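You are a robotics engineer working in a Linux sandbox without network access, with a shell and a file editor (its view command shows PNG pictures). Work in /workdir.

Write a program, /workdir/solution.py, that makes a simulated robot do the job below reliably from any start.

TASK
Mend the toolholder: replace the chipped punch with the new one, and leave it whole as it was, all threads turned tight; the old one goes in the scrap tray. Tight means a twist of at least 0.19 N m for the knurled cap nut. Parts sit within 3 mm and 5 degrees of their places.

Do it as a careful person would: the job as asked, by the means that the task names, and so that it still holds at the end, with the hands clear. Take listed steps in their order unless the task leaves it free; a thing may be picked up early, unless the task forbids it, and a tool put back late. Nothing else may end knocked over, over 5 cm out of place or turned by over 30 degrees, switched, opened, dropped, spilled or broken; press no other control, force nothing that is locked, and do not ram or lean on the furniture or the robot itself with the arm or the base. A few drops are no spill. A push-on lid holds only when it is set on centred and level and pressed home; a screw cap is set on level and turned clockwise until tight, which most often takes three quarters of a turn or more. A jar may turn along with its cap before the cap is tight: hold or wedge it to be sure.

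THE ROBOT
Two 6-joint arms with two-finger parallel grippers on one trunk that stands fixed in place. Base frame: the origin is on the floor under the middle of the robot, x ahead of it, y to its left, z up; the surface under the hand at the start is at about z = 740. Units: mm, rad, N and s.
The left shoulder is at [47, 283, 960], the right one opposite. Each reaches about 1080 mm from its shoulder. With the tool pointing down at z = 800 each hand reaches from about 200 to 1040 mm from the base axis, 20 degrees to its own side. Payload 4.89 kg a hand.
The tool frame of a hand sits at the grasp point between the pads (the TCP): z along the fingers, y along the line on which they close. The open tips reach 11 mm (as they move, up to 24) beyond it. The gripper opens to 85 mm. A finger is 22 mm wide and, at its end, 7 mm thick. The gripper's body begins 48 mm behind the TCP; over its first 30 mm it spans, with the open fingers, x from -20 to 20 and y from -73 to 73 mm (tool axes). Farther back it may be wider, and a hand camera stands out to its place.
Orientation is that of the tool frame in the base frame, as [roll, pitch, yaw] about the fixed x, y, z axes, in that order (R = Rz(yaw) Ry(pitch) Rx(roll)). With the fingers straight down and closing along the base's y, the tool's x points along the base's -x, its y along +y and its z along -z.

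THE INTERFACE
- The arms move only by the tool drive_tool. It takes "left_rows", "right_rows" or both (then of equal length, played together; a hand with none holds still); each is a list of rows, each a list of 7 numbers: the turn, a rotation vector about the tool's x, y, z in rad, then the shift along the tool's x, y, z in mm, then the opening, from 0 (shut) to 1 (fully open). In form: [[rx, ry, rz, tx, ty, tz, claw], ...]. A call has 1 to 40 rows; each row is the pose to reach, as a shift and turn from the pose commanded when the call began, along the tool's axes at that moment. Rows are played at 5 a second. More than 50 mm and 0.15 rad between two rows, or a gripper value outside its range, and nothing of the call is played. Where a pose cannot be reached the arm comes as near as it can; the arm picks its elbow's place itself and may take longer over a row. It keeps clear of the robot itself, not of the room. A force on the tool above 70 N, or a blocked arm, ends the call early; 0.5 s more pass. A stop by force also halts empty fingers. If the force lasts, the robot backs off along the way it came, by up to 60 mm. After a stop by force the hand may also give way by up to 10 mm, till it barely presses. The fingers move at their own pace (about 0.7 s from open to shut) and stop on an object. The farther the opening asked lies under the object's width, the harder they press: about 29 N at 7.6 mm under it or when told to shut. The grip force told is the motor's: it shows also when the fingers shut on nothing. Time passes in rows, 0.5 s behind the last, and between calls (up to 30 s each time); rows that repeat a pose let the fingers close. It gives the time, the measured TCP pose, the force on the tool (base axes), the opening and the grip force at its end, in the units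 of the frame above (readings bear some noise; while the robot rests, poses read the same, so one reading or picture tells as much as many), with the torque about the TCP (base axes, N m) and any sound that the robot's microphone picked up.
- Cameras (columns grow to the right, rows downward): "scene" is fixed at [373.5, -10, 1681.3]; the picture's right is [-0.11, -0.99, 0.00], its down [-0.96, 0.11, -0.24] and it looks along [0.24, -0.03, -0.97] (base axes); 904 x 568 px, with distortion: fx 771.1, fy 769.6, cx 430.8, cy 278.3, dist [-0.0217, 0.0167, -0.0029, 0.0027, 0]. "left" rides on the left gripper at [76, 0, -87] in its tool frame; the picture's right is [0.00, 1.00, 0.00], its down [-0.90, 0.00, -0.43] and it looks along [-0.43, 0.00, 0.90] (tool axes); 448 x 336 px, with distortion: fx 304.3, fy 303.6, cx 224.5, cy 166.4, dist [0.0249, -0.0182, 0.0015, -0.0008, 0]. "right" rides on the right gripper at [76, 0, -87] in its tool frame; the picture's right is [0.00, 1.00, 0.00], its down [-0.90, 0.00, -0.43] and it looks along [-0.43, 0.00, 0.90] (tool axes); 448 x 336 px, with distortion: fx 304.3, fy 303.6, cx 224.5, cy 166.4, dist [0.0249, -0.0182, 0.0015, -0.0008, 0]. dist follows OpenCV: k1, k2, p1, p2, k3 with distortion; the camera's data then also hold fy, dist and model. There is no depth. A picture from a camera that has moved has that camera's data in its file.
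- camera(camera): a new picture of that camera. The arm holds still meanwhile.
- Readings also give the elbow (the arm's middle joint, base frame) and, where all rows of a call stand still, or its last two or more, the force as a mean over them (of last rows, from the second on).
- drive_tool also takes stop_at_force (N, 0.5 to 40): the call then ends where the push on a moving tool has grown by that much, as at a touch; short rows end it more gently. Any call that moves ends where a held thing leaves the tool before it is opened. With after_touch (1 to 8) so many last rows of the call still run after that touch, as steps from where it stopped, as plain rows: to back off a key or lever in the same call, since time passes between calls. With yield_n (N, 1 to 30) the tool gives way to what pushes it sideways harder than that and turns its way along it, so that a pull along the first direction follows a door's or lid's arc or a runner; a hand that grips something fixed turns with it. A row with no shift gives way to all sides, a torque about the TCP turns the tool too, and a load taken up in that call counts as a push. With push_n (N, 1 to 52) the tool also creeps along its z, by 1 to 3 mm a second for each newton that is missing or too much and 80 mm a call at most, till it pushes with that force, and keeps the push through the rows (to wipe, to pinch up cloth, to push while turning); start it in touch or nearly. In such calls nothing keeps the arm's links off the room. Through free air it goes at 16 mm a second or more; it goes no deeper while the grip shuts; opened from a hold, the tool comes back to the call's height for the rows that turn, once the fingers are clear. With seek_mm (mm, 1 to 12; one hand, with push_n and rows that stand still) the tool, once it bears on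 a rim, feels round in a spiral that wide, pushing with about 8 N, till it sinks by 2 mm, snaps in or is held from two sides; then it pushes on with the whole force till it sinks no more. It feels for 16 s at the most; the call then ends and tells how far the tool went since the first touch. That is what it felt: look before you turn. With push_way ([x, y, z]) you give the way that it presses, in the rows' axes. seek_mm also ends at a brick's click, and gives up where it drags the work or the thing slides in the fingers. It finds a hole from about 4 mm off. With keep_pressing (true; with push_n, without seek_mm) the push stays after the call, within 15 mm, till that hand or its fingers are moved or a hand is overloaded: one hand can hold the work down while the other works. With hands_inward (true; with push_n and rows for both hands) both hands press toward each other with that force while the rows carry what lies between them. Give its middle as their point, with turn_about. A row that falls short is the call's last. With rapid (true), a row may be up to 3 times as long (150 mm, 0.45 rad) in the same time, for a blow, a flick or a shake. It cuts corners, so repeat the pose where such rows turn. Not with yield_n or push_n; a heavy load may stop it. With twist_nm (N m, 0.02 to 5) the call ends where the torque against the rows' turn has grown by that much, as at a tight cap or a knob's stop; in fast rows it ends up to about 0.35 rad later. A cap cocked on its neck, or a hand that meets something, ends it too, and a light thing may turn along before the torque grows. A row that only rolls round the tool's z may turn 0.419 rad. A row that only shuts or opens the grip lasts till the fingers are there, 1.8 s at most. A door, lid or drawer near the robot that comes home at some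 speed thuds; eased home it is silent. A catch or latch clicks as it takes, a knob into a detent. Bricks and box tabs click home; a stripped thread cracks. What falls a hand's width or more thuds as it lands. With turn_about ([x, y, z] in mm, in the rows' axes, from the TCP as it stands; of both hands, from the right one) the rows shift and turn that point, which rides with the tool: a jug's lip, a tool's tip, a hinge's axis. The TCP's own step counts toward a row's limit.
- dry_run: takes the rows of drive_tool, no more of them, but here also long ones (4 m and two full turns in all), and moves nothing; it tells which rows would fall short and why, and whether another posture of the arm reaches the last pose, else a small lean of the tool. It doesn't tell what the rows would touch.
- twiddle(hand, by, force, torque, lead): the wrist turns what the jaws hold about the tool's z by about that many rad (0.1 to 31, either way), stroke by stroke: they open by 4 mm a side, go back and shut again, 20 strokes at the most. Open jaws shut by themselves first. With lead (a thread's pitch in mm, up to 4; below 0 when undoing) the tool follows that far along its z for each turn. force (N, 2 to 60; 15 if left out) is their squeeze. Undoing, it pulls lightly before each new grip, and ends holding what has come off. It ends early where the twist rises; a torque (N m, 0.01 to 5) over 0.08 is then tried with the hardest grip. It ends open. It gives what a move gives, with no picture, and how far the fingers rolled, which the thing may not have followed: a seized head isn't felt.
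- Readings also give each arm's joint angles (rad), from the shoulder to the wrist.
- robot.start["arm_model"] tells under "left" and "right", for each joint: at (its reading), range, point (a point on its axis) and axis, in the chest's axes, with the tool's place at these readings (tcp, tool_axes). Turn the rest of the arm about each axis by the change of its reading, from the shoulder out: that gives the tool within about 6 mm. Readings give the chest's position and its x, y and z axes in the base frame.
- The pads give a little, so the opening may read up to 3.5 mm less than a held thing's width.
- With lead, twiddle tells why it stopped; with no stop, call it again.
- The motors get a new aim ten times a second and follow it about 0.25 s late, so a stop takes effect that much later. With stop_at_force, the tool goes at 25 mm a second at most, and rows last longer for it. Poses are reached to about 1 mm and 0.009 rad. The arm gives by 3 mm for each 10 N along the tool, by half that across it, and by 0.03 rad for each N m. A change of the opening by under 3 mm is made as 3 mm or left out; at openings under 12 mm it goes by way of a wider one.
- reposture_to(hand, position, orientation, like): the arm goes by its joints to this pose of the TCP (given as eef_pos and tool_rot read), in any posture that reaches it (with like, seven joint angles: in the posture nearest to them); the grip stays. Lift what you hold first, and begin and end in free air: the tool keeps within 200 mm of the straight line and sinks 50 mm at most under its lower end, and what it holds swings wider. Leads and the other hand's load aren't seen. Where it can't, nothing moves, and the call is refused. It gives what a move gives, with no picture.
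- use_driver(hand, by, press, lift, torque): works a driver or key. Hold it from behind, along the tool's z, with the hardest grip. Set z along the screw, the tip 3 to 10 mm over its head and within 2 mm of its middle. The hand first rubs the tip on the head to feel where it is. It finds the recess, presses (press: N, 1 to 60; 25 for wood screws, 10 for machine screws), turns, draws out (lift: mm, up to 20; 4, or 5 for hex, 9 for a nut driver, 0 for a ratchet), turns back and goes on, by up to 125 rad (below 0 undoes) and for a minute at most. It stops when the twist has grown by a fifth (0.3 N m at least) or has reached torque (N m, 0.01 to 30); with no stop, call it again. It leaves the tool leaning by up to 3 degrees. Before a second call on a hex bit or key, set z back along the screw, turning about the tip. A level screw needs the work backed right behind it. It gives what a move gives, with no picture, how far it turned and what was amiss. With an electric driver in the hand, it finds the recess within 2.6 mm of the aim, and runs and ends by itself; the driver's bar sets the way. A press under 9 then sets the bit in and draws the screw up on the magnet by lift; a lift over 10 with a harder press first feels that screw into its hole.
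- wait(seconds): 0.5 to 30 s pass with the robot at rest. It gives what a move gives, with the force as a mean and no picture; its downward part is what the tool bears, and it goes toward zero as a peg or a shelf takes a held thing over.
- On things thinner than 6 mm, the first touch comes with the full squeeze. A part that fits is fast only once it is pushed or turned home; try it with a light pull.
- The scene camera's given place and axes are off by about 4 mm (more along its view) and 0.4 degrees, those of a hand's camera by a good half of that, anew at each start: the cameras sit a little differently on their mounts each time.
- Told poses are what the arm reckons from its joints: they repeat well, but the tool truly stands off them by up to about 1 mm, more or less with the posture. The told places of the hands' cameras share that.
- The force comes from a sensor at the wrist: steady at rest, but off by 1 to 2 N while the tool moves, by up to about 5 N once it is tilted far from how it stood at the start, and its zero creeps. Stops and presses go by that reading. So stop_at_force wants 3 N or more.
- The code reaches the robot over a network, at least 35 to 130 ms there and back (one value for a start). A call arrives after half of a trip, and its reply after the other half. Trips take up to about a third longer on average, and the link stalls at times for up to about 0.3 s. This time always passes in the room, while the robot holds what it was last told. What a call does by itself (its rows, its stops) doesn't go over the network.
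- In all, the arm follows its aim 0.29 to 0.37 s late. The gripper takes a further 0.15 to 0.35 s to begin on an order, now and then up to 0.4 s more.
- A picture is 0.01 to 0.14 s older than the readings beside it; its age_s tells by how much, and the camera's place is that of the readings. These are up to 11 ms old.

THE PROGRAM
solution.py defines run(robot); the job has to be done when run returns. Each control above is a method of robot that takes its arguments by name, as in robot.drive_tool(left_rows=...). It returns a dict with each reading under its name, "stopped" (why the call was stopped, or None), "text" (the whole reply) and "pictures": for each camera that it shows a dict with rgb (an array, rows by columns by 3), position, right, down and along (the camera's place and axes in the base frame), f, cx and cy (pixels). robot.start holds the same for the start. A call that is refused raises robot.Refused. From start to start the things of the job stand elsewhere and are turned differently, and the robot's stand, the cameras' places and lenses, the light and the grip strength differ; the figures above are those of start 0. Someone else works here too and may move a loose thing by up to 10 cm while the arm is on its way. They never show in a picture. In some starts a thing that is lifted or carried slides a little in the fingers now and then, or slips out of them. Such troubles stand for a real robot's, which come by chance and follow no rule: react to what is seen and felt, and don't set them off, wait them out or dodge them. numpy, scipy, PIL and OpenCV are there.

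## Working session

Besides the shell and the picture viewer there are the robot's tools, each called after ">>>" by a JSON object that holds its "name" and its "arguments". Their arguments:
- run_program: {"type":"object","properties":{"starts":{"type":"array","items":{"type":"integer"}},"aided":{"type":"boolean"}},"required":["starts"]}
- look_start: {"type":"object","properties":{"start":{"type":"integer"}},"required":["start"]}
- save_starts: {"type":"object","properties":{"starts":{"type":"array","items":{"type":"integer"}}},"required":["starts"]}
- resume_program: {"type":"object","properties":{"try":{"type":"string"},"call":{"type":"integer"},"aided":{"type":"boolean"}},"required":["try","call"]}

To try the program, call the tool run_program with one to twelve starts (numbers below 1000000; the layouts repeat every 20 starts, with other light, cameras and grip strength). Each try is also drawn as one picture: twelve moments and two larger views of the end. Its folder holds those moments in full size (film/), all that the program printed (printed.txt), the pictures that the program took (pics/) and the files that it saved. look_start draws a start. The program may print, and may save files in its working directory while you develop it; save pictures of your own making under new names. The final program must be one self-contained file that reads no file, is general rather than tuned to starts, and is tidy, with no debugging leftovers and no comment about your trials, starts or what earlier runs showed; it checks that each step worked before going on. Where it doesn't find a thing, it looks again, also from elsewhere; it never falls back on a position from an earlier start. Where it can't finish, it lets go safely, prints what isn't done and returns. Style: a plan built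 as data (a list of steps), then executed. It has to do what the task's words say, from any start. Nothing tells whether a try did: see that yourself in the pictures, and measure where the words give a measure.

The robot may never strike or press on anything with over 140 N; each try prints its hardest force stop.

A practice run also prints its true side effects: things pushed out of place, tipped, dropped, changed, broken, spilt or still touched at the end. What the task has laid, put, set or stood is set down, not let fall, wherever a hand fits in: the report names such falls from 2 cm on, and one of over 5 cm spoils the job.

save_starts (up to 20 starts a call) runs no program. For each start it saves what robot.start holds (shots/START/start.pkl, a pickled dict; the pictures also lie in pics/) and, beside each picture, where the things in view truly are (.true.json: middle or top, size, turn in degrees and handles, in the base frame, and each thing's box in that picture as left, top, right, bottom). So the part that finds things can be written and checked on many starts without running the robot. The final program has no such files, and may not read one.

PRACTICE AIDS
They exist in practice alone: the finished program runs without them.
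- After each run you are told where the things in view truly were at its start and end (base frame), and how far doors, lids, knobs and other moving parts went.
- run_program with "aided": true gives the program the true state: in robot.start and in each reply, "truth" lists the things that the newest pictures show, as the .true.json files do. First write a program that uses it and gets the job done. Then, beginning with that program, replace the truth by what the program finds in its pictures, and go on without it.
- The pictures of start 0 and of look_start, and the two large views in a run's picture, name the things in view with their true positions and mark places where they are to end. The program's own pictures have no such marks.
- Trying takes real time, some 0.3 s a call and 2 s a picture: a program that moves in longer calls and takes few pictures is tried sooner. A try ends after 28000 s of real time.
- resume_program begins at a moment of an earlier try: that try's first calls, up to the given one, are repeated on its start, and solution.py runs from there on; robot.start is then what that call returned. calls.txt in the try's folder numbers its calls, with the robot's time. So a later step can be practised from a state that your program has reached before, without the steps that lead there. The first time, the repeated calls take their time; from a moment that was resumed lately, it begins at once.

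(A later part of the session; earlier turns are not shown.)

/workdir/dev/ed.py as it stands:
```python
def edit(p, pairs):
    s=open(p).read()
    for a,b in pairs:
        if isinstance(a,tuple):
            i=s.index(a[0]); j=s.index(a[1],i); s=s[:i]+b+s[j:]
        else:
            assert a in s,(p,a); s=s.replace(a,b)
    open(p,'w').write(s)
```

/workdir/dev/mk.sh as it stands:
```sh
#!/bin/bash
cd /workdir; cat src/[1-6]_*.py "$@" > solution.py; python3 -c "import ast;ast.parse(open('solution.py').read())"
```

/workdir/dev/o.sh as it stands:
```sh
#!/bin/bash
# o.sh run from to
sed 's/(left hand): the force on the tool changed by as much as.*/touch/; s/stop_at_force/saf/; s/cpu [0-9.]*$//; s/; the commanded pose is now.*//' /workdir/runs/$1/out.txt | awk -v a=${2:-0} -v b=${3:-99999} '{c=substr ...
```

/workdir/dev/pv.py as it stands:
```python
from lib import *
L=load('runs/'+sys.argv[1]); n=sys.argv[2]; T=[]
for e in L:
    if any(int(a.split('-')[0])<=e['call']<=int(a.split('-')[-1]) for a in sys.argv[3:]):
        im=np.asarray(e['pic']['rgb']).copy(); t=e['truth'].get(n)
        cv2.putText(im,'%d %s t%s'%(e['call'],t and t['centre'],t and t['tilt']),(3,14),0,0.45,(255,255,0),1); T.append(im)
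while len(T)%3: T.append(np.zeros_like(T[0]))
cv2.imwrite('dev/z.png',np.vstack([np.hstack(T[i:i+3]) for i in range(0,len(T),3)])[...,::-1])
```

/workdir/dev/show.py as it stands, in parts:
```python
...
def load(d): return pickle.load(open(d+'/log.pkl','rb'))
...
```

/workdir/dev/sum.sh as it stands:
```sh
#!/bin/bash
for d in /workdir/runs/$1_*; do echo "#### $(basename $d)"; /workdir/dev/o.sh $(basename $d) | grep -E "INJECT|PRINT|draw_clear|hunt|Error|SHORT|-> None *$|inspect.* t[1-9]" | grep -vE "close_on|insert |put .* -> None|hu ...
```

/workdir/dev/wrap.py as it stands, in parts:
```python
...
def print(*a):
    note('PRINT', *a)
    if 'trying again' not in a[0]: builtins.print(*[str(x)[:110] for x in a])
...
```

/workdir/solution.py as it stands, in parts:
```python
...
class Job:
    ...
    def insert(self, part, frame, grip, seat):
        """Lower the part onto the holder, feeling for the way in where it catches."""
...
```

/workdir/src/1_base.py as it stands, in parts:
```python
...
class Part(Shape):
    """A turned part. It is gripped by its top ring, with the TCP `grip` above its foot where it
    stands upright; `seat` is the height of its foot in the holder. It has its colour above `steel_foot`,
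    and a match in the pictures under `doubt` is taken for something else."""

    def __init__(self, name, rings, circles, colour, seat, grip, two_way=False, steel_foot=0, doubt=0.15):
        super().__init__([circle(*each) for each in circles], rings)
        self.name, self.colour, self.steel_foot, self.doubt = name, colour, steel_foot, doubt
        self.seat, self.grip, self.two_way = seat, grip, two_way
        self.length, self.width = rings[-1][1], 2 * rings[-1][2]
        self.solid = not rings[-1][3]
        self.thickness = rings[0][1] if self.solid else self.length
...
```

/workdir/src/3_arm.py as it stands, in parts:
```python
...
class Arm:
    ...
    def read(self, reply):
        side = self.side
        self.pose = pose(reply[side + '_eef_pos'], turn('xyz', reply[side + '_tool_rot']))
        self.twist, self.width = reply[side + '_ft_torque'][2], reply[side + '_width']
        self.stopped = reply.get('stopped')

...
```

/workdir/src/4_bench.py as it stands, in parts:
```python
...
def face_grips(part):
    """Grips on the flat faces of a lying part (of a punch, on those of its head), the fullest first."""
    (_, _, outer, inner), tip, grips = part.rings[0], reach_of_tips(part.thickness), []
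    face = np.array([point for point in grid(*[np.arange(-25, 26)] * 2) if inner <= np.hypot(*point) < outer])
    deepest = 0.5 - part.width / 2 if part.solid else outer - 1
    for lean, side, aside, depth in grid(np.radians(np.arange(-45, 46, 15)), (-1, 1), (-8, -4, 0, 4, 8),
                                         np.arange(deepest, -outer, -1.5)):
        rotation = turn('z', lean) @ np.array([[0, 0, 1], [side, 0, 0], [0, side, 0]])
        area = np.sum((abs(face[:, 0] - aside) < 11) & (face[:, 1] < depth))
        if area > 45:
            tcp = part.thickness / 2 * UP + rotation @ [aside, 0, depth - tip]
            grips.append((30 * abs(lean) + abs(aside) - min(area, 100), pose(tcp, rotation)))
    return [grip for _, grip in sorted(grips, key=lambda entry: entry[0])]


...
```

>>> {"name": "run_program", "arguments": {"starts": [300,303,305,307,308,309,310,311,312,313], "aided": true}}

```text
start 300: the program ran to its end; ended at 733 s after 334 calls; force stops 0; side effects: none; picture: runs/030_start300/film.png
truly, at the start (base frame, mm): punch middle [629.0, 145.0, 789.0], turned 171.0 degrees; knurled cap nut middle [610.0, 10.0, 805.0], turned -90.0 degrees; chipped punch middle [610.0, 10.0, 807.0], turned -90.0 degrees; holder scrap top [620.0, -185.0, 756.0], turned -90.0 degrees; scrap tray middle [620.0, -185.0, 766.0], turned -90.0 degrees; toolholder middle [610.0, 10.0, 774.0], turned -90.0 degrees; toolholder board middle [610.0, 10.0, 749.0], turned -90.0 degrees; toolholder leaflet middle [866.0, -9.0, 873.0], turned -89.0 degrees
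truly, at the end (base frame, mm): punch middle [610.0, 10.0, 807.0], turned 170.0 degrees; knurled cap nut middle [610.0, 10.0, 804.0], turned -170.0 degrees; chipped punch middle [621.0, -185.0, 764.0], turned 178.0 degrees; holder scrap top [620.0, -185.0, 756.0], turned -90.0 degrees; toolholder middle [610.0, 10.0, 774.0], turned -91.0 degrees; cloth middle [526.0, -670.0, 761.0], its own corners [[436.0, -755.0, 750.0], [436.0, -649.0, 747.0], [604.0, -665.0, 741.0], [538.0, -773.0, 746.0]], 23% lying open; toolholder board middle [610.0, 10.0, 749.0], turned -90.0 degrees; toolholder leaflet middle [866.0, -9.0, 873.0], turned -89.0 degrees
The toolholder is mended.

start 303: the program ran to its end; ended at 692 s after 301 calls; force stops 0; side effects: none; picture: runs/030_start303/film.png
truly, at the start (base frame, mm): punch middle [937.0, 125.0, 789.0], turned 66.0 degrees; knurled cap nut middle [860.0, 60.0, 805.0], turned -90.0 degrees; chipped punch middle [860.0, 60.0, 807.0], turned -90.0 degrees; holder scrap top [870.0, -135.0, 756.0], turned -90.0 degrees; scrap tray middle [870.0, -135.0, 766.0], turned -90.0 degrees; toolholder middle [860.0, 60.0, 774.0], turned -90.0 degrees; toolholder board middle [860.0, 60.0, 749.0], turned -90.0 degrees
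truly, at the end (base frame, mm): punch middle [860.0, 60.0, 807.0], turned 62.0 degrees; knurled cap nut middle [860.0, 60.0, 804.0], turned -14.0 degrees; chipped punch middle [866.0, -134.0, 764.0], turned -1.0 degrees; holder scrap top [870.0, -135.0, 756.0], turned -90.0 degrees; toolholder middle [860.0, 60.0, 774.0], turned -91.0 degrees; toolholder board middle [860.0, 60.0, 749.0], turned -90.0 degrees
The toolholder is mended.

start 305: the program ran to its end; ended at 806 s after 355 calls; force stops 0; side effects: none; picture: runs/030_start305/film.png
truly, at the start (base frame, mm): punch middle [778.0, 183.0, 789.0], turned 158.0 degrees; knurled cap nut middle [660.0, 60.0, 805.0], turned -90.0 degrees; chipped punch middle [660.0, 60.0, 807.0], turned -90.0 degrees; holder scrap top [670.0, -135.0, 756.0], turned -90.0 degrees; scrap tray middle [670.0, -135.0, 766.0], turned -90.0 degrees; toolholder leaflet middle [924.0, 139.0, 873.0], turned -89.0 degrees; toolholder middle [660.0, 60.0, 774.0], turned -90.0 degrees; toolholder board middle [660.0, 60.0, 749.0], turned -90.0 degrees
truly, at the end (base frame, mm): punch middle [660.0, 60.0, 807.0], turned -72.0 degrees; knurled cap nut middle [660.0, 60.0, 804.0], turned -110.0 degrees; chipped punch middle [670.0, -136.0, 764.0], turned 59.0 degrees; holder scrap top [670.0, -135.0, 756.0], turned -90.0 degrees; cloth middle [576.0, -620.0, 761.0], its own corners [[486.0, -705.0, 750.0], [486.0, -599.0, 747.0], [654.0, -615.0, 741.0], [588.0, -723.0, 746.0]], 23% lying open; toolholder leaflet middle [924.0, 139.0, 873.0], turned -89.0 degrees; toolholder middle [660.0, 60.0, 774.0], turned -91.0 degrees; toolholder board middle [660.0, 60.0, 749.0], turned -90.0 degrees
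The toolholder is mended.

start 307: the program ran to its end; ended at 643 s after 293 calls; force stops 0; side effects: none; picture: runs/030_start307/film.png
truly, at the start (base frame, mm): punch middle [729.0, 80.0, 789.0], turned -56.0 degrees; knurled cap nut middle [710.0, -90.0, 805.0], turned -90.0 degrees; chipped punch middle [710.0, -90.0, 807.0], turned -90.0 degrees; holder scrap top [720.0, -285.0, 756.0], turned -90.0 degrees; scrap tray middle [720.0, -285.0, 766.0], turned -90.0 degrees; toolholder middle [710.0, -90.0, 774.0], turned -90.0 degrees; toolholder board middle [710.0, -90.0, 749.0], turned -90.0 degrees
truly, at the end (base frame, mm): punch middle [710.0, -89.0, 807.0], turned -58.0 degrees; knurled cap nut middle [710.0, -90.0, 804.0], turned -170.0 degrees; chipped punch middle [720.0, -284.0, 765.0], turned -22.0 degrees; holder scrap top [720.0, -285.0, 756.0], turned -90.0 degrees; toolholder middle [710.0, -90.0, 774.0], turned -91.0 degrees; toolholder board middle [710.0, -90.0, 749.0], turned -90.0 degrees; cloth middle [626.0, -770.0, 761.0], its own corners [[536.0, -855.0, 750.0], [536.0, -749.0, 747.0], [704.0, -765.0, 741.0], [638.0, -873.0, 746.0]], 23% lying open
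The toolholder is mended.

start 308: the program ran to its end; ended at 662 s after 296 calls; force stops 0; side effects: none; picture: runs/030_start308/film.png
truly, at the start (base frame, mm): punch middle [694.0, 26.0, 789.0], turned 117.0 degrees; knurled cap nut middle [660.0, 110.0, 805.0], turned -90.0 degrees; chipped punch middle [660.0, 110.0, 807.0], turned -90.0 degrees; holder scrap top [670.0, -85.0, 756.0], turned -90.0 degrees; scrap tray middle [670.0, -85.0, 766.0], turned -90.0 degrees; toolholder middle [660.0, 110.0, 774.0], turned -90.0 degrees; toolholder board middle [660.0, 110.0, 749.0], turned -90.0 degrees; toolholder leaflet middle [923.0, 126.0, 873.0], turned -90.0 degrees
truly, at the end (base frame, mm): punch middle [660.0, 111.0, 807.0], turned 111.0 degrees; knurled cap nut middle [660.0, 110.0, 804.0], turned -155.0 degrees; chipped punch middle [670.0, -85.0, 764.0], turned -40.0 degrees; holder scrap top [670.0, -85.0, 756.0], turned -90.0 degrees; cloth middle [576.0, -570.0, 761.0], its own corners [[486.0, -655.0, 750.0], [486.0, -549.0, 747.0], [654.0, -565.0, 741.0], [588.0, -673.0, 746.0]], 23% lying open; toolholder middle [660.0, 110.0, 774.0], turned -91.0 degrees; toolholder board middle [660.0, 110.0, 749.0], turned -90.0 degrees; toolholder leaflet middle [923.0, 126.0, 873.0], turned -90.0 degrees
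The toolholder is mended.

start 309: the program ran to its end; ended at 970 s after 531 calls; force stops 0; side effects: holder washer is still touched; picture: runs/030_start309/film.png
truly, at the start (base frame, mm): punch middle [732.0, 219.0, 789.0], turned 76.0 degrees; knurled cap nut middle [610.0, 10.0, 805.0], turned -90.0 degrees; chipped punch middle [610.0, 10.0, 807.0], turned -90.0 degrees; holder scrap top [620.0, -185.0, 756.0], turned -90.0 degrees; scrap tray middle [620.0, -185.0, 766.0], turned -90.0 degrees; toolholder middle [610.0, 10.0, 774.0], turned -90.0 degrees; toolholder board middle [610.0, 10.0, 749.0], turned -90.0 degrees; toolholder leaflet middle [859.0, -58.0, 873.0], turned -90.0 degrees
truly, at the end (base frame, mm): chipped punch middle [621.0, -186.0, 764.0], turned 134.0 degrees; scrap tray middle [620.0, -188.0, 766.0], turned -90.0 degrees; cloth middle [526.0, -670.0, 761.0], its own corners [[436.0, -755.0, 750.0], [436.0, -649.0, 747.0], [604.0, -665.0, 741.0], [538.0, -773.0, 746.0]], 23% lying open; toolholder board middle [609.0, 10.0, 749.0], turned -90.0 degrees
Stopped: the washer is nowhere to be seen. Not done: put the washer back; set the cap nut on; turn the cap nut tight; see that the chipped punch still lies in the

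start 310: the program ran to its end; ended at 613 s after 270 calls; force stops 0; side effects: none; picture: runs/030_start310/film.png
truly, at the start (base frame, mm): punch middle [609.0, 155.0, 789.0], turned 45.0 degrees; knurled cap nut middle [610.0, 60.0, 805.0], turned -90.0 degrees; chipped punch middle [610.0, 60.0, 807.0], turned -90.0 degrees; holder scrap top [620.0, -135.0, 756.0], turned -90.0 degrees; scrap tray middle [620.0, -135.0, 766.0], turned -90.0 degrees; toolholder leaflet middle [865.0, 88.0, 873.0], turned -91.0 degrees; toolholder middle [610.0, 60.0, 774.0], turned -90.0 degrees; toolholder board middle [610.0, 60.0, 749.0], turned -90.0 degrees
truly, at the end (base frame, mm): punch middle [610.0, 60.0, 807.0], turned 82.0 degrees; knurled cap nut middle [610.0, 60.0, 804.0], turned -2.0 degrees; chipped punch middle [618.0, -138.0, 765.0], turned -44.0 degrees; holder scrap top [621.0, -139.0, 756.0], turned -91.0 degrees; cloth middle [526.0, -620.0, 761.0], its own corners [[436.0, -705.0, 750.0], [436.0, -599.0, 747.0], [604.0, -615.0, 741.0], [538.0, -723.0, 746.0]], 23% lying open; toolholder leaflet middle [865.0, 88.0, 873.0], turned -91.0 degrees; toolholder middle [610.0, 60.0, 774.0], turned -91.0 degrees; toolholder board middle [610.0, 60.0, 749.0], turned -90.0 degrees
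The toolholder is mended.

start 311: the program ran to its end; ended at 596 s after 271 calls; force stops 0; side effects: none; picture: runs/030_start311/film.png
truly, at the start (base frame, mm): punch middle [755.0, 135.0, 789.0], turned -53.0 degrees; knurled cap nut middle [660.0, 60.0, 805.0], turned -90.0 degrees; chipped punch middle [660.0, 60.0, 807.0], turned -90.0 degrees; holder scrap top [670.0, -135.0, 756.0], turned -90.0 degrees; scrap tray middle [670.0, -135.0, 766.0], turned -90.0 degrees; toolholder middle [660.0, 60.0, 774.0], turned -90.0 degrees; toolholder board middle [660.0, 60.0, 749.0], turned -90.0 degrees
truly, at the end (base frame, mm): punch middle [660.0, 60.0, 807.0], turned -54.0 degrees; knurled cap nut middle [660.0, 60.0, 804.0], turned -180.0 degrees; chipped punch middle [674.0, -137.0, 764.0], turned 141.0 degrees; holder scrap top [671.0, -134.0, 756.0], turned -91.0 degrees; cloth middle [576.0, -620.0, 761.0], its own corners [[486.0, -705.0, 750.0], [486.0, -599.0, 747.0], [654.0, -615.0, 741.0], [588.0, -723.0, 746.0]], 23% lying open; toolholder middle [660.0, 60.0, 774.0], turned -91.0 degrees; toolholder board middle [660.0, 60.0, 749.0], turned -90.0 degrees
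The toolholder is mended.

start 312: the program ran to its end; ended at 659 s after 297 calls; force stops 0; side effects: none; picture: runs/030_start312/film.png
truly, at the start (base frame, mm): punch middle [687.0, 141.0, 789.0], turned -97.0 degrees; knurled cap nut middle [660.0, 60.0, 805.0], turned -90.0 degrees; chipped punch middle [660.0, 60.0, 807.0], turned -90.0 degrees; holder scrap top [670.0, -135.0, 756.0], turned -90.0 degrees; scrap tray middle [670.0, -135.0, 766.0], turned -90.0 degrees; toolholder middle [660.0, 60.0, 774.0], turned -90.0 degrees; toolholder board middle [660.0, 60.0, 749.0], turned -90.0 degrees
truly, at the end (base frame, mm): punch middle [660.0, 60.0, 807.0], turned -99.0 degrees; knurled cap nut middle [660.0, 60.0, 804.0], turned -157.0 degrees; chipped punch middle [672.0, -136.0, 765.0], turned -21.0 degrees; holder scrap top [670.0, -135.0, 756.0], turned -90.0 degrees; cloth middle [576.0, -620.0, 761.0], its own corners [[486.0, -705.0, 750.0], [486.0, -599.0, 747.0], [654.0, -615.0, 741.0], [588.0, -723.0, 746.0]], 23% lying open; toolholder middle [660.0, 60.0, 774.0], turned -91.0 degrees; toolholder board middle [660.0, 60.0, 749.0], turned -90.0 degrees
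The toolholder is mended.

start 313: the program ran to its end; ended at 601 s after 286 calls; force stops 0; side effects: none; picture: runs/030_start313/film.png
truly, at the start (base frame, mm): punch middle [644.0, 229.0, 789.0], turned 102.0 degrees; knurled cap nut middle [660.0, 10.0, 805.0], turned -90.0 degrees; chipped punch middle [660.0, 10.0, 807.0], turned -90.0 degrees; holder scrap top [670.0, -185.0, 756.0], turned -90.0 degrees; scrap tray middle [670.0, -185.0, 766.0], turned -90.0 degrees; toolholder middle [660.0, 10.0, 774.0], turned -90.0 degrees; toolholder board middle [660.0, 10.0, 749.0], turned -90.0 degrees
truly, at the end (base frame, mm): punch middle [660.0, 10.0, 807.0], turned 101.0 degrees; knurled cap nut middle [660.0, 10.0, 804.0], turned -177.0 degrees; chipped punch middle [669.0, -185.0, 764.0], turned -21.0 degrees; holder scrap top [670.0, -185.0, 756.0], turned -90.0 degrees; toolholder middle [660.0, 10.0, 774.0], turned -91.0 degrees; toolholder board middle [660.0, 10.0, 749.0], turned -90.0 degrees; cloth middle [576.0, -670.0, 761.0], its own corners [[486.0, -755.0, 750.0], [486.0, -649.0, 747.0], [654.0, -665.0, 741.0], [588.0, -773.0, 746.0]], 23% lying open
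The toolholder is mended.
```

```bash
cd /workdir && dev/o.sh 030_start309 | grep -n "INJECT\|PRINT\|==" | cut -c1-150 | tail -14
```

```text
68:[114 235] PRINT take off the washer: the washer slipped out; trying again
75:[125 251] == take off the sleeve
86:[139 286] == lay the chipped punch in the scrap tray
93:[150 311] INJECT drop chipped punch 11
95:[151 314] PRINT lay the chipped punch in the scrap tray: the chipped punch slipped out; trying again
113:[181 371] == put in the new punch
121:[190 389] INJECT drop new punch 2
123:[191 391] PRINT put in the new punch: the new punch slipped out; trying again
137:[209 425] == put the sleeve back
150:[225 464] == put the washer back
157:[234 482] INJECT drop washer 2
159:[235 484] PRINT put the washer back: the washer slipped out; trying again
169:[248 511] PRINT put the washer back: the washer slipped out; trying again
378:[531 970] PRINT Stopped: the washer is nowhere to be seen. Not done: put the washer back; set the cap nut on; turn the cap nut tight; see that the
```

View /workdir/runs/030_start309/film.png

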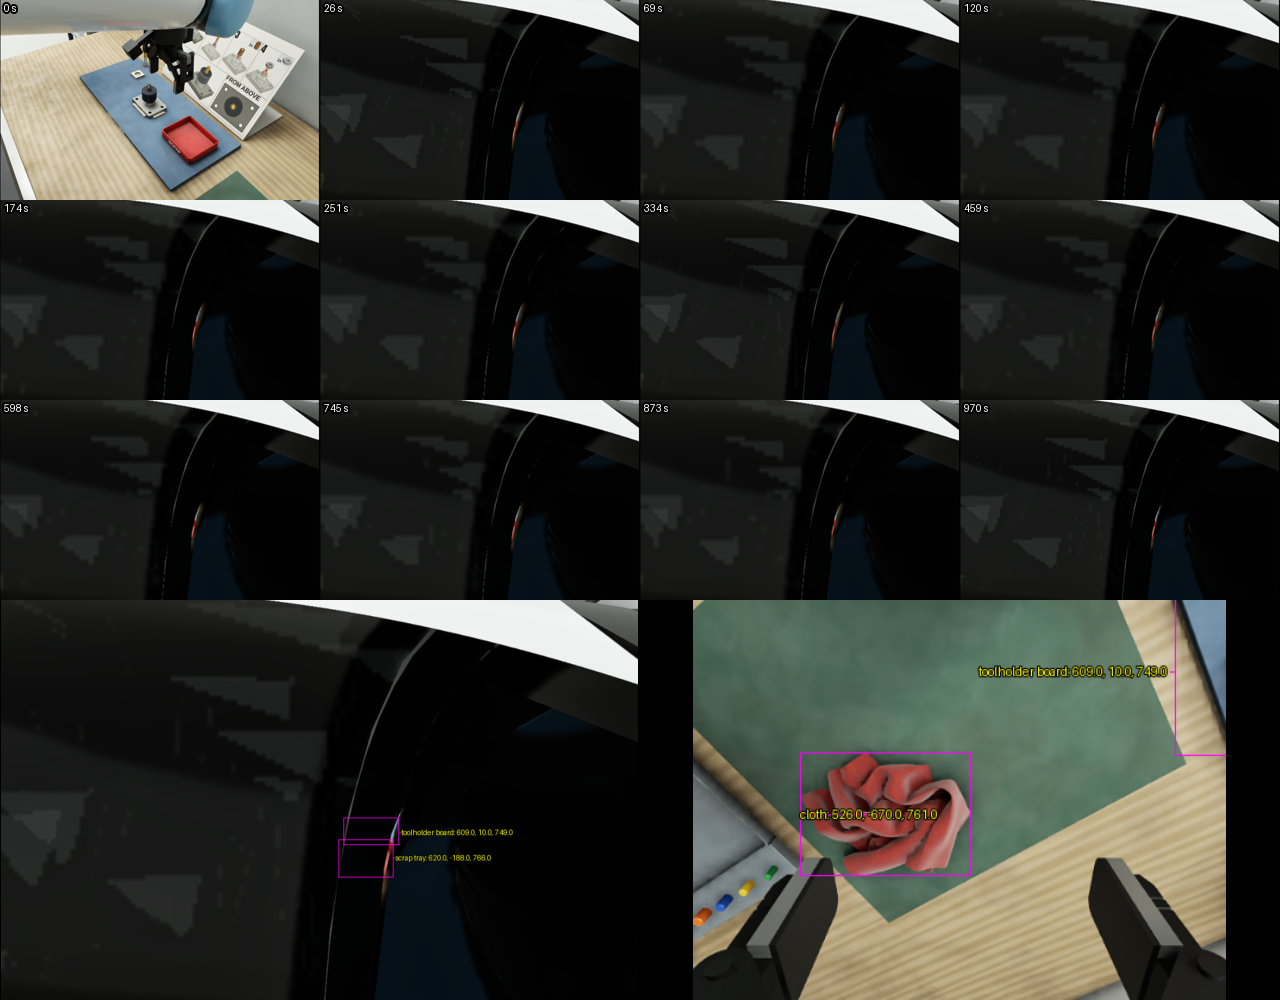

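```bash
cd /workdir && dev/o.sh 030_start309 234 262 | grep -v "candid" | cut -c1-190; python3 dev/pv.py 030_start309 washer 237-243 249-260
```

```text
[234 482]    drive 1 {} [517.2, -47.5, 776.7] F [-0.1, 1.0, 0.5] tw 0.02 w 30.8  
[234 482] close_on washer [517.1 -47.6 751.9] t0 -> None  
[234 482] INJECT drop washer 2
[235 484]    drive 3 {'saf': 9} [517.1, -47.4, 786.2] F [-0.1, 0.7, 0.1] tw 0.0 w 38.7 the held thing left the tool 
[235 484] PRINT put the washer back: the washer slipped out; trying again
[236 485]    drive 1 {} [517.1, -47.4, 786.2] F [-0.2, 0.5, 0.1] tw 0.0 w 42.8  
[242 493] recognise washer 2 -> (0.69, [517.2 -46.8 752.5] t0)
[242 493] inspect washer [517.  -47.4 752. ] t0 -> [517.2 -46.8 751.9] t0 TRUE [518.0, -47.0, 756.0] t180 err [-0.8  0.2 -0.1] 
[245 502]    drive 23 {'saf': 6} [517.1, -46.7, 777.2] F [-0.1, 0.4, 0.2] tw 0.02 w 42.8  
[246 504]    drive 1 {} [517.1, -46.7, 777.2] F [-0.2, 0.5, 0.3] tw 0.02 w 30.8  
[246 504] close_on washer [517.2 -46.8 751.9] t0 -> None  
[247 509]    drive 21 {'saf': 9} [517.1, -46.7, 878.4] F [0.3, 0.5, -0.6] tw 0.0 w 30.8  
[248 511]    drive 5 {} [609.3, 10.6, 878.9] F [-0.3, 0.4, 0.0] tw 0.0 w 20.0 stopped in row 5 (left hand): the held thing left the tool
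[248 511] PRINT put the washer back: the washer slipped out; trying again
[249 512]    drive 1 {} [609.3, 10.6, 878.8] F [0.2, 0.3, 0.2] tw 0.01 w 43.2  
[253 520]    drive 22 {'saf': 4} [608.8, 10.6, 833.1] F [-0.2, 0.6, 0.6] tw 0.02 w 15.2  
[253 520] gauge 15 64 -> 0.00  
[253 520] straighten washer -> None  
[258 528] recognise washer 2 -> (0.27, [602.5  71.1 757.7] t90)
[258 528] inspect washer [608.9  11.1 807.9] t0 -> None  
```

View /workdir/dev/z.png

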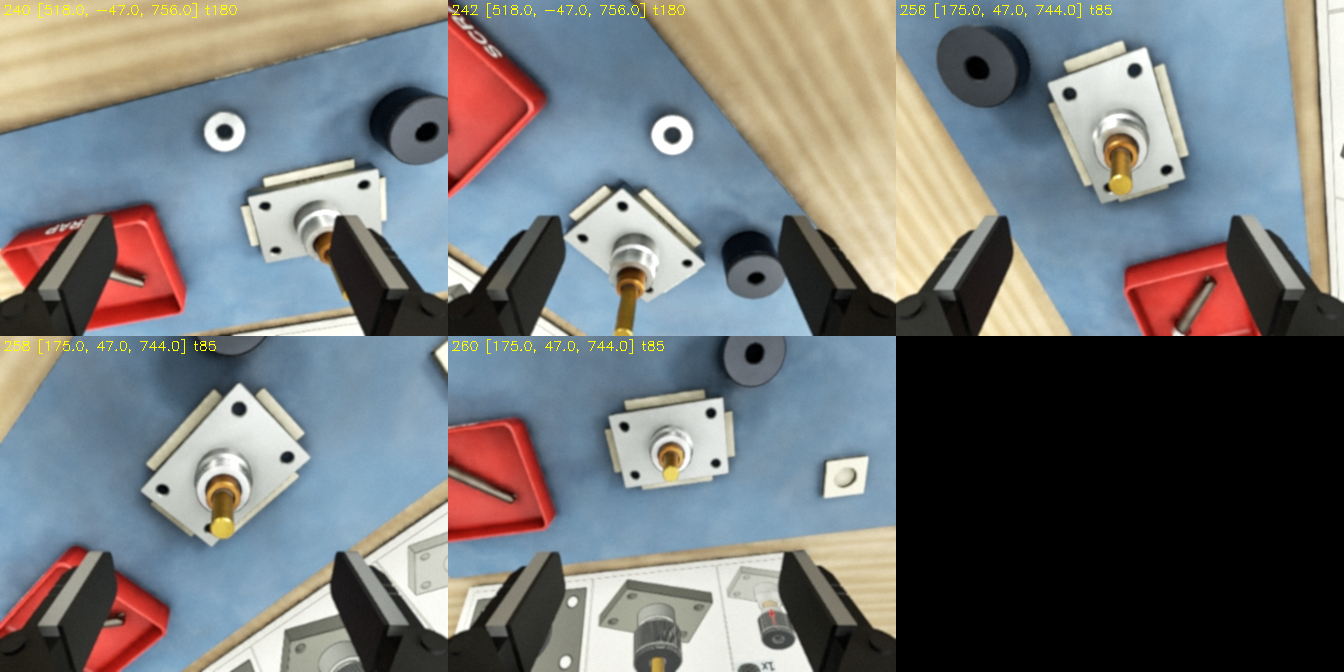

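```bash
cd /workdir && cat > dev/t4.py <<'E'
import glob,pickle,re,numpy as np,collections
out=[];n=collections.Counter()
for d in sorted(glob.glob('runs/0[123]*')):
    try: L=pickle.load(open(d+'/log.pkl','rb')); txt=open(d+'/out.txt').read()
    except Exception: continue
    if not L: continue
    h=L[-1]['holder'][:3,3]
    for m in re.finditer(r'\[(\d+) \d+\] PRINT .*: the (.*) slipped out',txt):
        c,name=int(m[1]),m[2]; inj=('[%d '%(c-1)) in ''.join(l for l in txt.split('\n') if 'INJECT drop' in l)
        es=[e for e in L if e['call']>c+5 and name in (e.get('truth') or {})]
        if not es: continue
        t=es[0]['truth'][name]; r=np.array(t['centre'])-h
        n[name,inj]+=1
        if abs(r[0])>125 or abs(r[1])>280: out.append((d[5:],name,'inj' if inj else 'REAL',r.round().tolist(),t['tilt']))
print(n)
for o in out: print(*o)
E
python3 dev/t4.py
```

```text
Counter({('washer', True): 41, ('sleeve', True): 38, ('cap nut', True): 37, ('chipped punch', True): 25, ('new punch', True): 17, ('cap nut', False): 15, ('sleeve', False): 8, ('washer', False): 5, ('new punch', False): 4})
012_start5 cap nut inj [-140.0, -12.0, 13.0] 153
025_start205 cap nut inj [-561.0, 100.0, -690.0] 0
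025_start207 sleeve inj [144.0, 15.0, -1.0] 90
025_start208 new punch inj [150.0, -45.0, -4.0] 94
025_start218 new punch inj [131.0, 171.0, 6.0] 99
030_start305 new punch inj [158.0, -0.0, -3.0] 94
030_start309 washer REAL [-434.0, 36.0, -8.0] 85
```

```bash
cd /workdir && dev/sum.sh 030 | grep -v "inspect\|INJECT\|mended" | cut -c1-150 | head -70
```

```text
#### 030_start300
[262 570]  set the cap nut on: the jaws did not close on the cap nut
#### 030_start303
#### 030_start305
[157 332] straighten new punch -> None  
#### 030_start307
[210 456]  set the cap nut on: the jaws did not close on the cap nut
#### 030_start308
[189 404]  put the sleeve back: the jaws did not close on the sleeve
#### 030_start309
[82 165]  unscrew the cap nut and put it aside: the arm was stopped: stopped in row 3 touch
[253 520] straighten washer -> None  
[386 736] hunt washer [608.9  11.1 811.9] 1.00 -> None  
[530 968] hunt washer [608.9  11.1 811.9] 0.70 -> None  
[531 970]  Stopped: the washer is nowhere to be seen. Not done: put the washer back; set the cap nut on; turn the cap nut tight; see that the chipped 
#### 030_start310
[152 321]  put in the new punch: something is in the way of the new punch
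#### 030_start311
#### 030_start312
#### 030_start313
[168 339]  put the sleeve back: the jaws did not close on the sleeve
[215 442]  set the cap nut on: the jaws did not close on the cap nut
```

```bash
cd /workdir && dev/o.sh 030_start309 56 108 | grep -v "candid\|recog" | cut -c1-165;  dev/o.sh 030_start310 140 156 | grep -v "candid\|recog" | cut -c1-165
```

```text
[57 104]    drive 1 {} [609.6, 10.4, 823.2] F [-0.8, -0.3, 0.5] tw 0.0 w 48.8  
[57 104] close_on cap nut [609.4  10.8 792. ] t0 -> None  
[59 109]    drive 1 {} [609.5, 10.7, 824.4] F [-0.2, -0.1, 0.4] tw 0.0 w 61.6  
[62 116]    drive 1 {} [609.4, 10.3, 824.1] F [-1.8, -2.7, 0.5] tw 0.02 w 48.8  
[62 116] close_on cap nut [609.4  10.8 793.3] t0 -> None  
[64 120]    drive 1 {} [609.5, 10.9, 825.9] F [-0.4, 0.5, 0.2] tw 0.02 w 61.2  
[67 127]    drive 1 {} [609.2, 10.7, 825.5] F [-0.7, 0.1, 0.6] tw 0.01 w 48.8  
[67 127] close_on cap nut [609.4  10.8 794.7] t0 -> None  
[69 134]    drive 13 {'saf': 9} [609.4, 11.0, 887.1] F [-0.5, 0.3, 0.2] tw 0.0 w 40.8 stopped in row 13 (left hand): the held thing left the tool
[69 134] PRINT unscrew the cap nut and put it aside: the cap nut slipped out; trying again
[70 135]    drive 1 {} [609.1, 11.1, 887.5] F [-0.7, 0.1, 0.1] tw -0.01 w 60.8  
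[74 146]    drive 20 {'saf': 4} [609.3, 10.6, 851.1] F [-0.8, 0.2, 1.2] tw 0.02 w 15.2 stopped in row 18 touch
[74 146] gauge 15 69.40 -> 75.10  
[79 158]    drive 13 {'saf': 6} [609.4, 11.0, 825.0] F [-0.2, 0.7, 0.7] tw 0.01 w 61.2  
[80 160]    drive 1 {} [609.4, 10.6, 825.2] F [-0.2, 0.5, 0.3] tw 0.01 w 48.8  
[80 160] close_on cap nut [609.3  11.  794. ] t0 -> None  
[82 165]    drive 13 {'saf': 9} [608.6, 11.3, 826.3] F [-1.9, 0.9, 0.0] tw 0.01 w 48.4 stopped in row 3 touch
[82 165] PRINT unscrew the cap nut and put it aside: the arm was stopped: stopped in row 3 touch
[83 166]    drive 40 {'saf': 5} [608.6, 11.3, 826.3] F [-1.4, 0.7, 0.4] tw 0.0 w 48.4 stopped in row 2 touch
[84 167]    drive 1 {} [609.6, 10.6, 826.1] F [-0.7, 0.5, 0.2] tw 0.0 w 61.2  
[88 178]    drive 20 {'saf': 4} [609.5, 11.0, 851.2] F [-0.9, 0.5, 1.6] tw 0.04 w 15.2 stopped in row 18 touch
[88 178] gauge 15 69.40 -> 75.20  
[93 191]    drive 13 {'saf': 6} [609.2, 10.4, 825.4] F [-0.5, 0.6, 0.6] tw 0.02 w 61.2  
[94 193]    drive 1 {} [609.1, 10.3, 825.7] F [-0.8, 0.4, 1.1] tw 0.01 w 48.8  
[94 193] close_on cap nut [608.9  10.9 794.1] t0 -> None  
[96 200]    drive 13 {'saf': 9} [609.0, 11.0, 889.6] F [-0.3, 0.3, -2.5] tw 0.0 w 48.8  
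[96 200] INJECT drop cap nut 14
[97 204]    drive 15 {} [542.4, 84.9, 889.4] F [-0.3, 0.1, 0.2] tw 0.0 w 57.2 the held thing left the tool 
[97 204] PRINT unscrew the cap nut and put it aside: the cap nut slipped out; trying again
[98 205]    drive 1 {} [542.4, 84.9, 889.4] F [-0.2, 0.1, 0.3] tw 0.0 w 61.2  
[103 212] inspect cap nut [542.7  85.1 752. ] t0 -> [541.7  86.2 751.9] t0 TRUE [541.0, 85.0, 768.0] t0 err [0.7 1.2 0.4] 
[103 212] == take off the washer
[106 221]    drive 21 {'saf': 4} [608.6, 10.7, 839.5] F [-0.7, 0.3, 1.0] tw 0.03 w 14.8 stopped in row 21 touch
[106 221] gauge 15 64 -> 63.50  
[142 306] inspect chipped punch [ 596.5 -168.   766.9] t94 -> [ 592.4 -165.   766.9] t94 TRUE [618.0, -138.0, 765.0] t94 err [-0.5  0.1 -0.7] 
[145 309] == put in the new punch
[149 314] inspect new punch [608.9 154.9 751.9] t0 -> [608.8 155.  751.9] t0 TRUE [609.0, 155.0, 789.0] t0 err [-0.2 -0.  -0.1] 
[149 314] INJECT moved new punch [615.7 177.2 751.9] t0
[152 321]    drive 16 {'saf': 6} [616.2, 177.3, 849.6] F [0.6, 0.0, 1.2] tw 0.03 w 24.6 stopped in row 12 touch
[152 321] PRINT put in the new punch: something is in the way of the new punch; trying again
```

```bash
cd /workdir && cat > dev/e1.py <<'E'
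import sys; sys.path.insert(0,'dev')
from ed import edit
edit('src/1_base.py',[
('''    and a match in the pictures under `doubt` is taken for something else."""''',
 '''    and a match in the pictures under `doubt` is taken for something else. `thickness` is the distance
    between its flat faces; for a punch, between those of its head."""'''),
])
edit('src/4_bench.py',[
('"""Grips on the flat faces of a lying part (of a punch, on those of its head), the fullest first."""',
 '"""Grips on the flat faces of a lying part, for where its sides leave no room; the fullest first."""'),
])
E
python3 dev/e1.py && dev/mk.sh && awk 'length>120' solution.py; python3 -m pyflakes solution.py 2>&1 | head; grep -n "^#" solution.py; grep -niE "trial|start [0-9]|truth|debug|todo|pickle|open\(" solution.py; grep -n -B3 "^# ---" solution.py | head -40; cp solution.py dev/solution_v2.py
```

```text
python3.13: No module named pyflakes
51:# ------------------------------------------------------------------------------------------ geometry
101:# -------------------------------------------------------------------------------------------- shapes
236:# -------------------------------------------------------------------------------------------- seeing
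510:# ------------------------------------------------------------------------------------------- the arm
647:# ----------------------------------------------------------------------------------------- the bench
911:# ------------------------------------------------------------------------------------------- the job
48-    """The job cannot go on."""
49-
50-
51:# ------------------------------------------------------------------------------------------ geometry
--
98-    return np.clip((values - zero) / (one - zero), 0, 1)
99-
100-
101:# -------------------------------------------------------------------------------------------- shapes
--
233-              screens=[(0, 57, 26.5, 0), (0, 80, 8, 0)])
234-
235-
236:# -------------------------------------------------------------------------------------------- seeing
--
507-    return None
508-
509-
510:# ------------------------------------------------------------------------------------------- the arm
--
644-        return self.play(frames, **options)
645-
646-
647:# ----------------------------------------------------------------------------------------- the bench
--
908-            for heading in np.radians(headings) for each in poses_alike(part, frame)[:2]]
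909-
910-
911:# ------------------------------------------------------------------------------------------- the job
```

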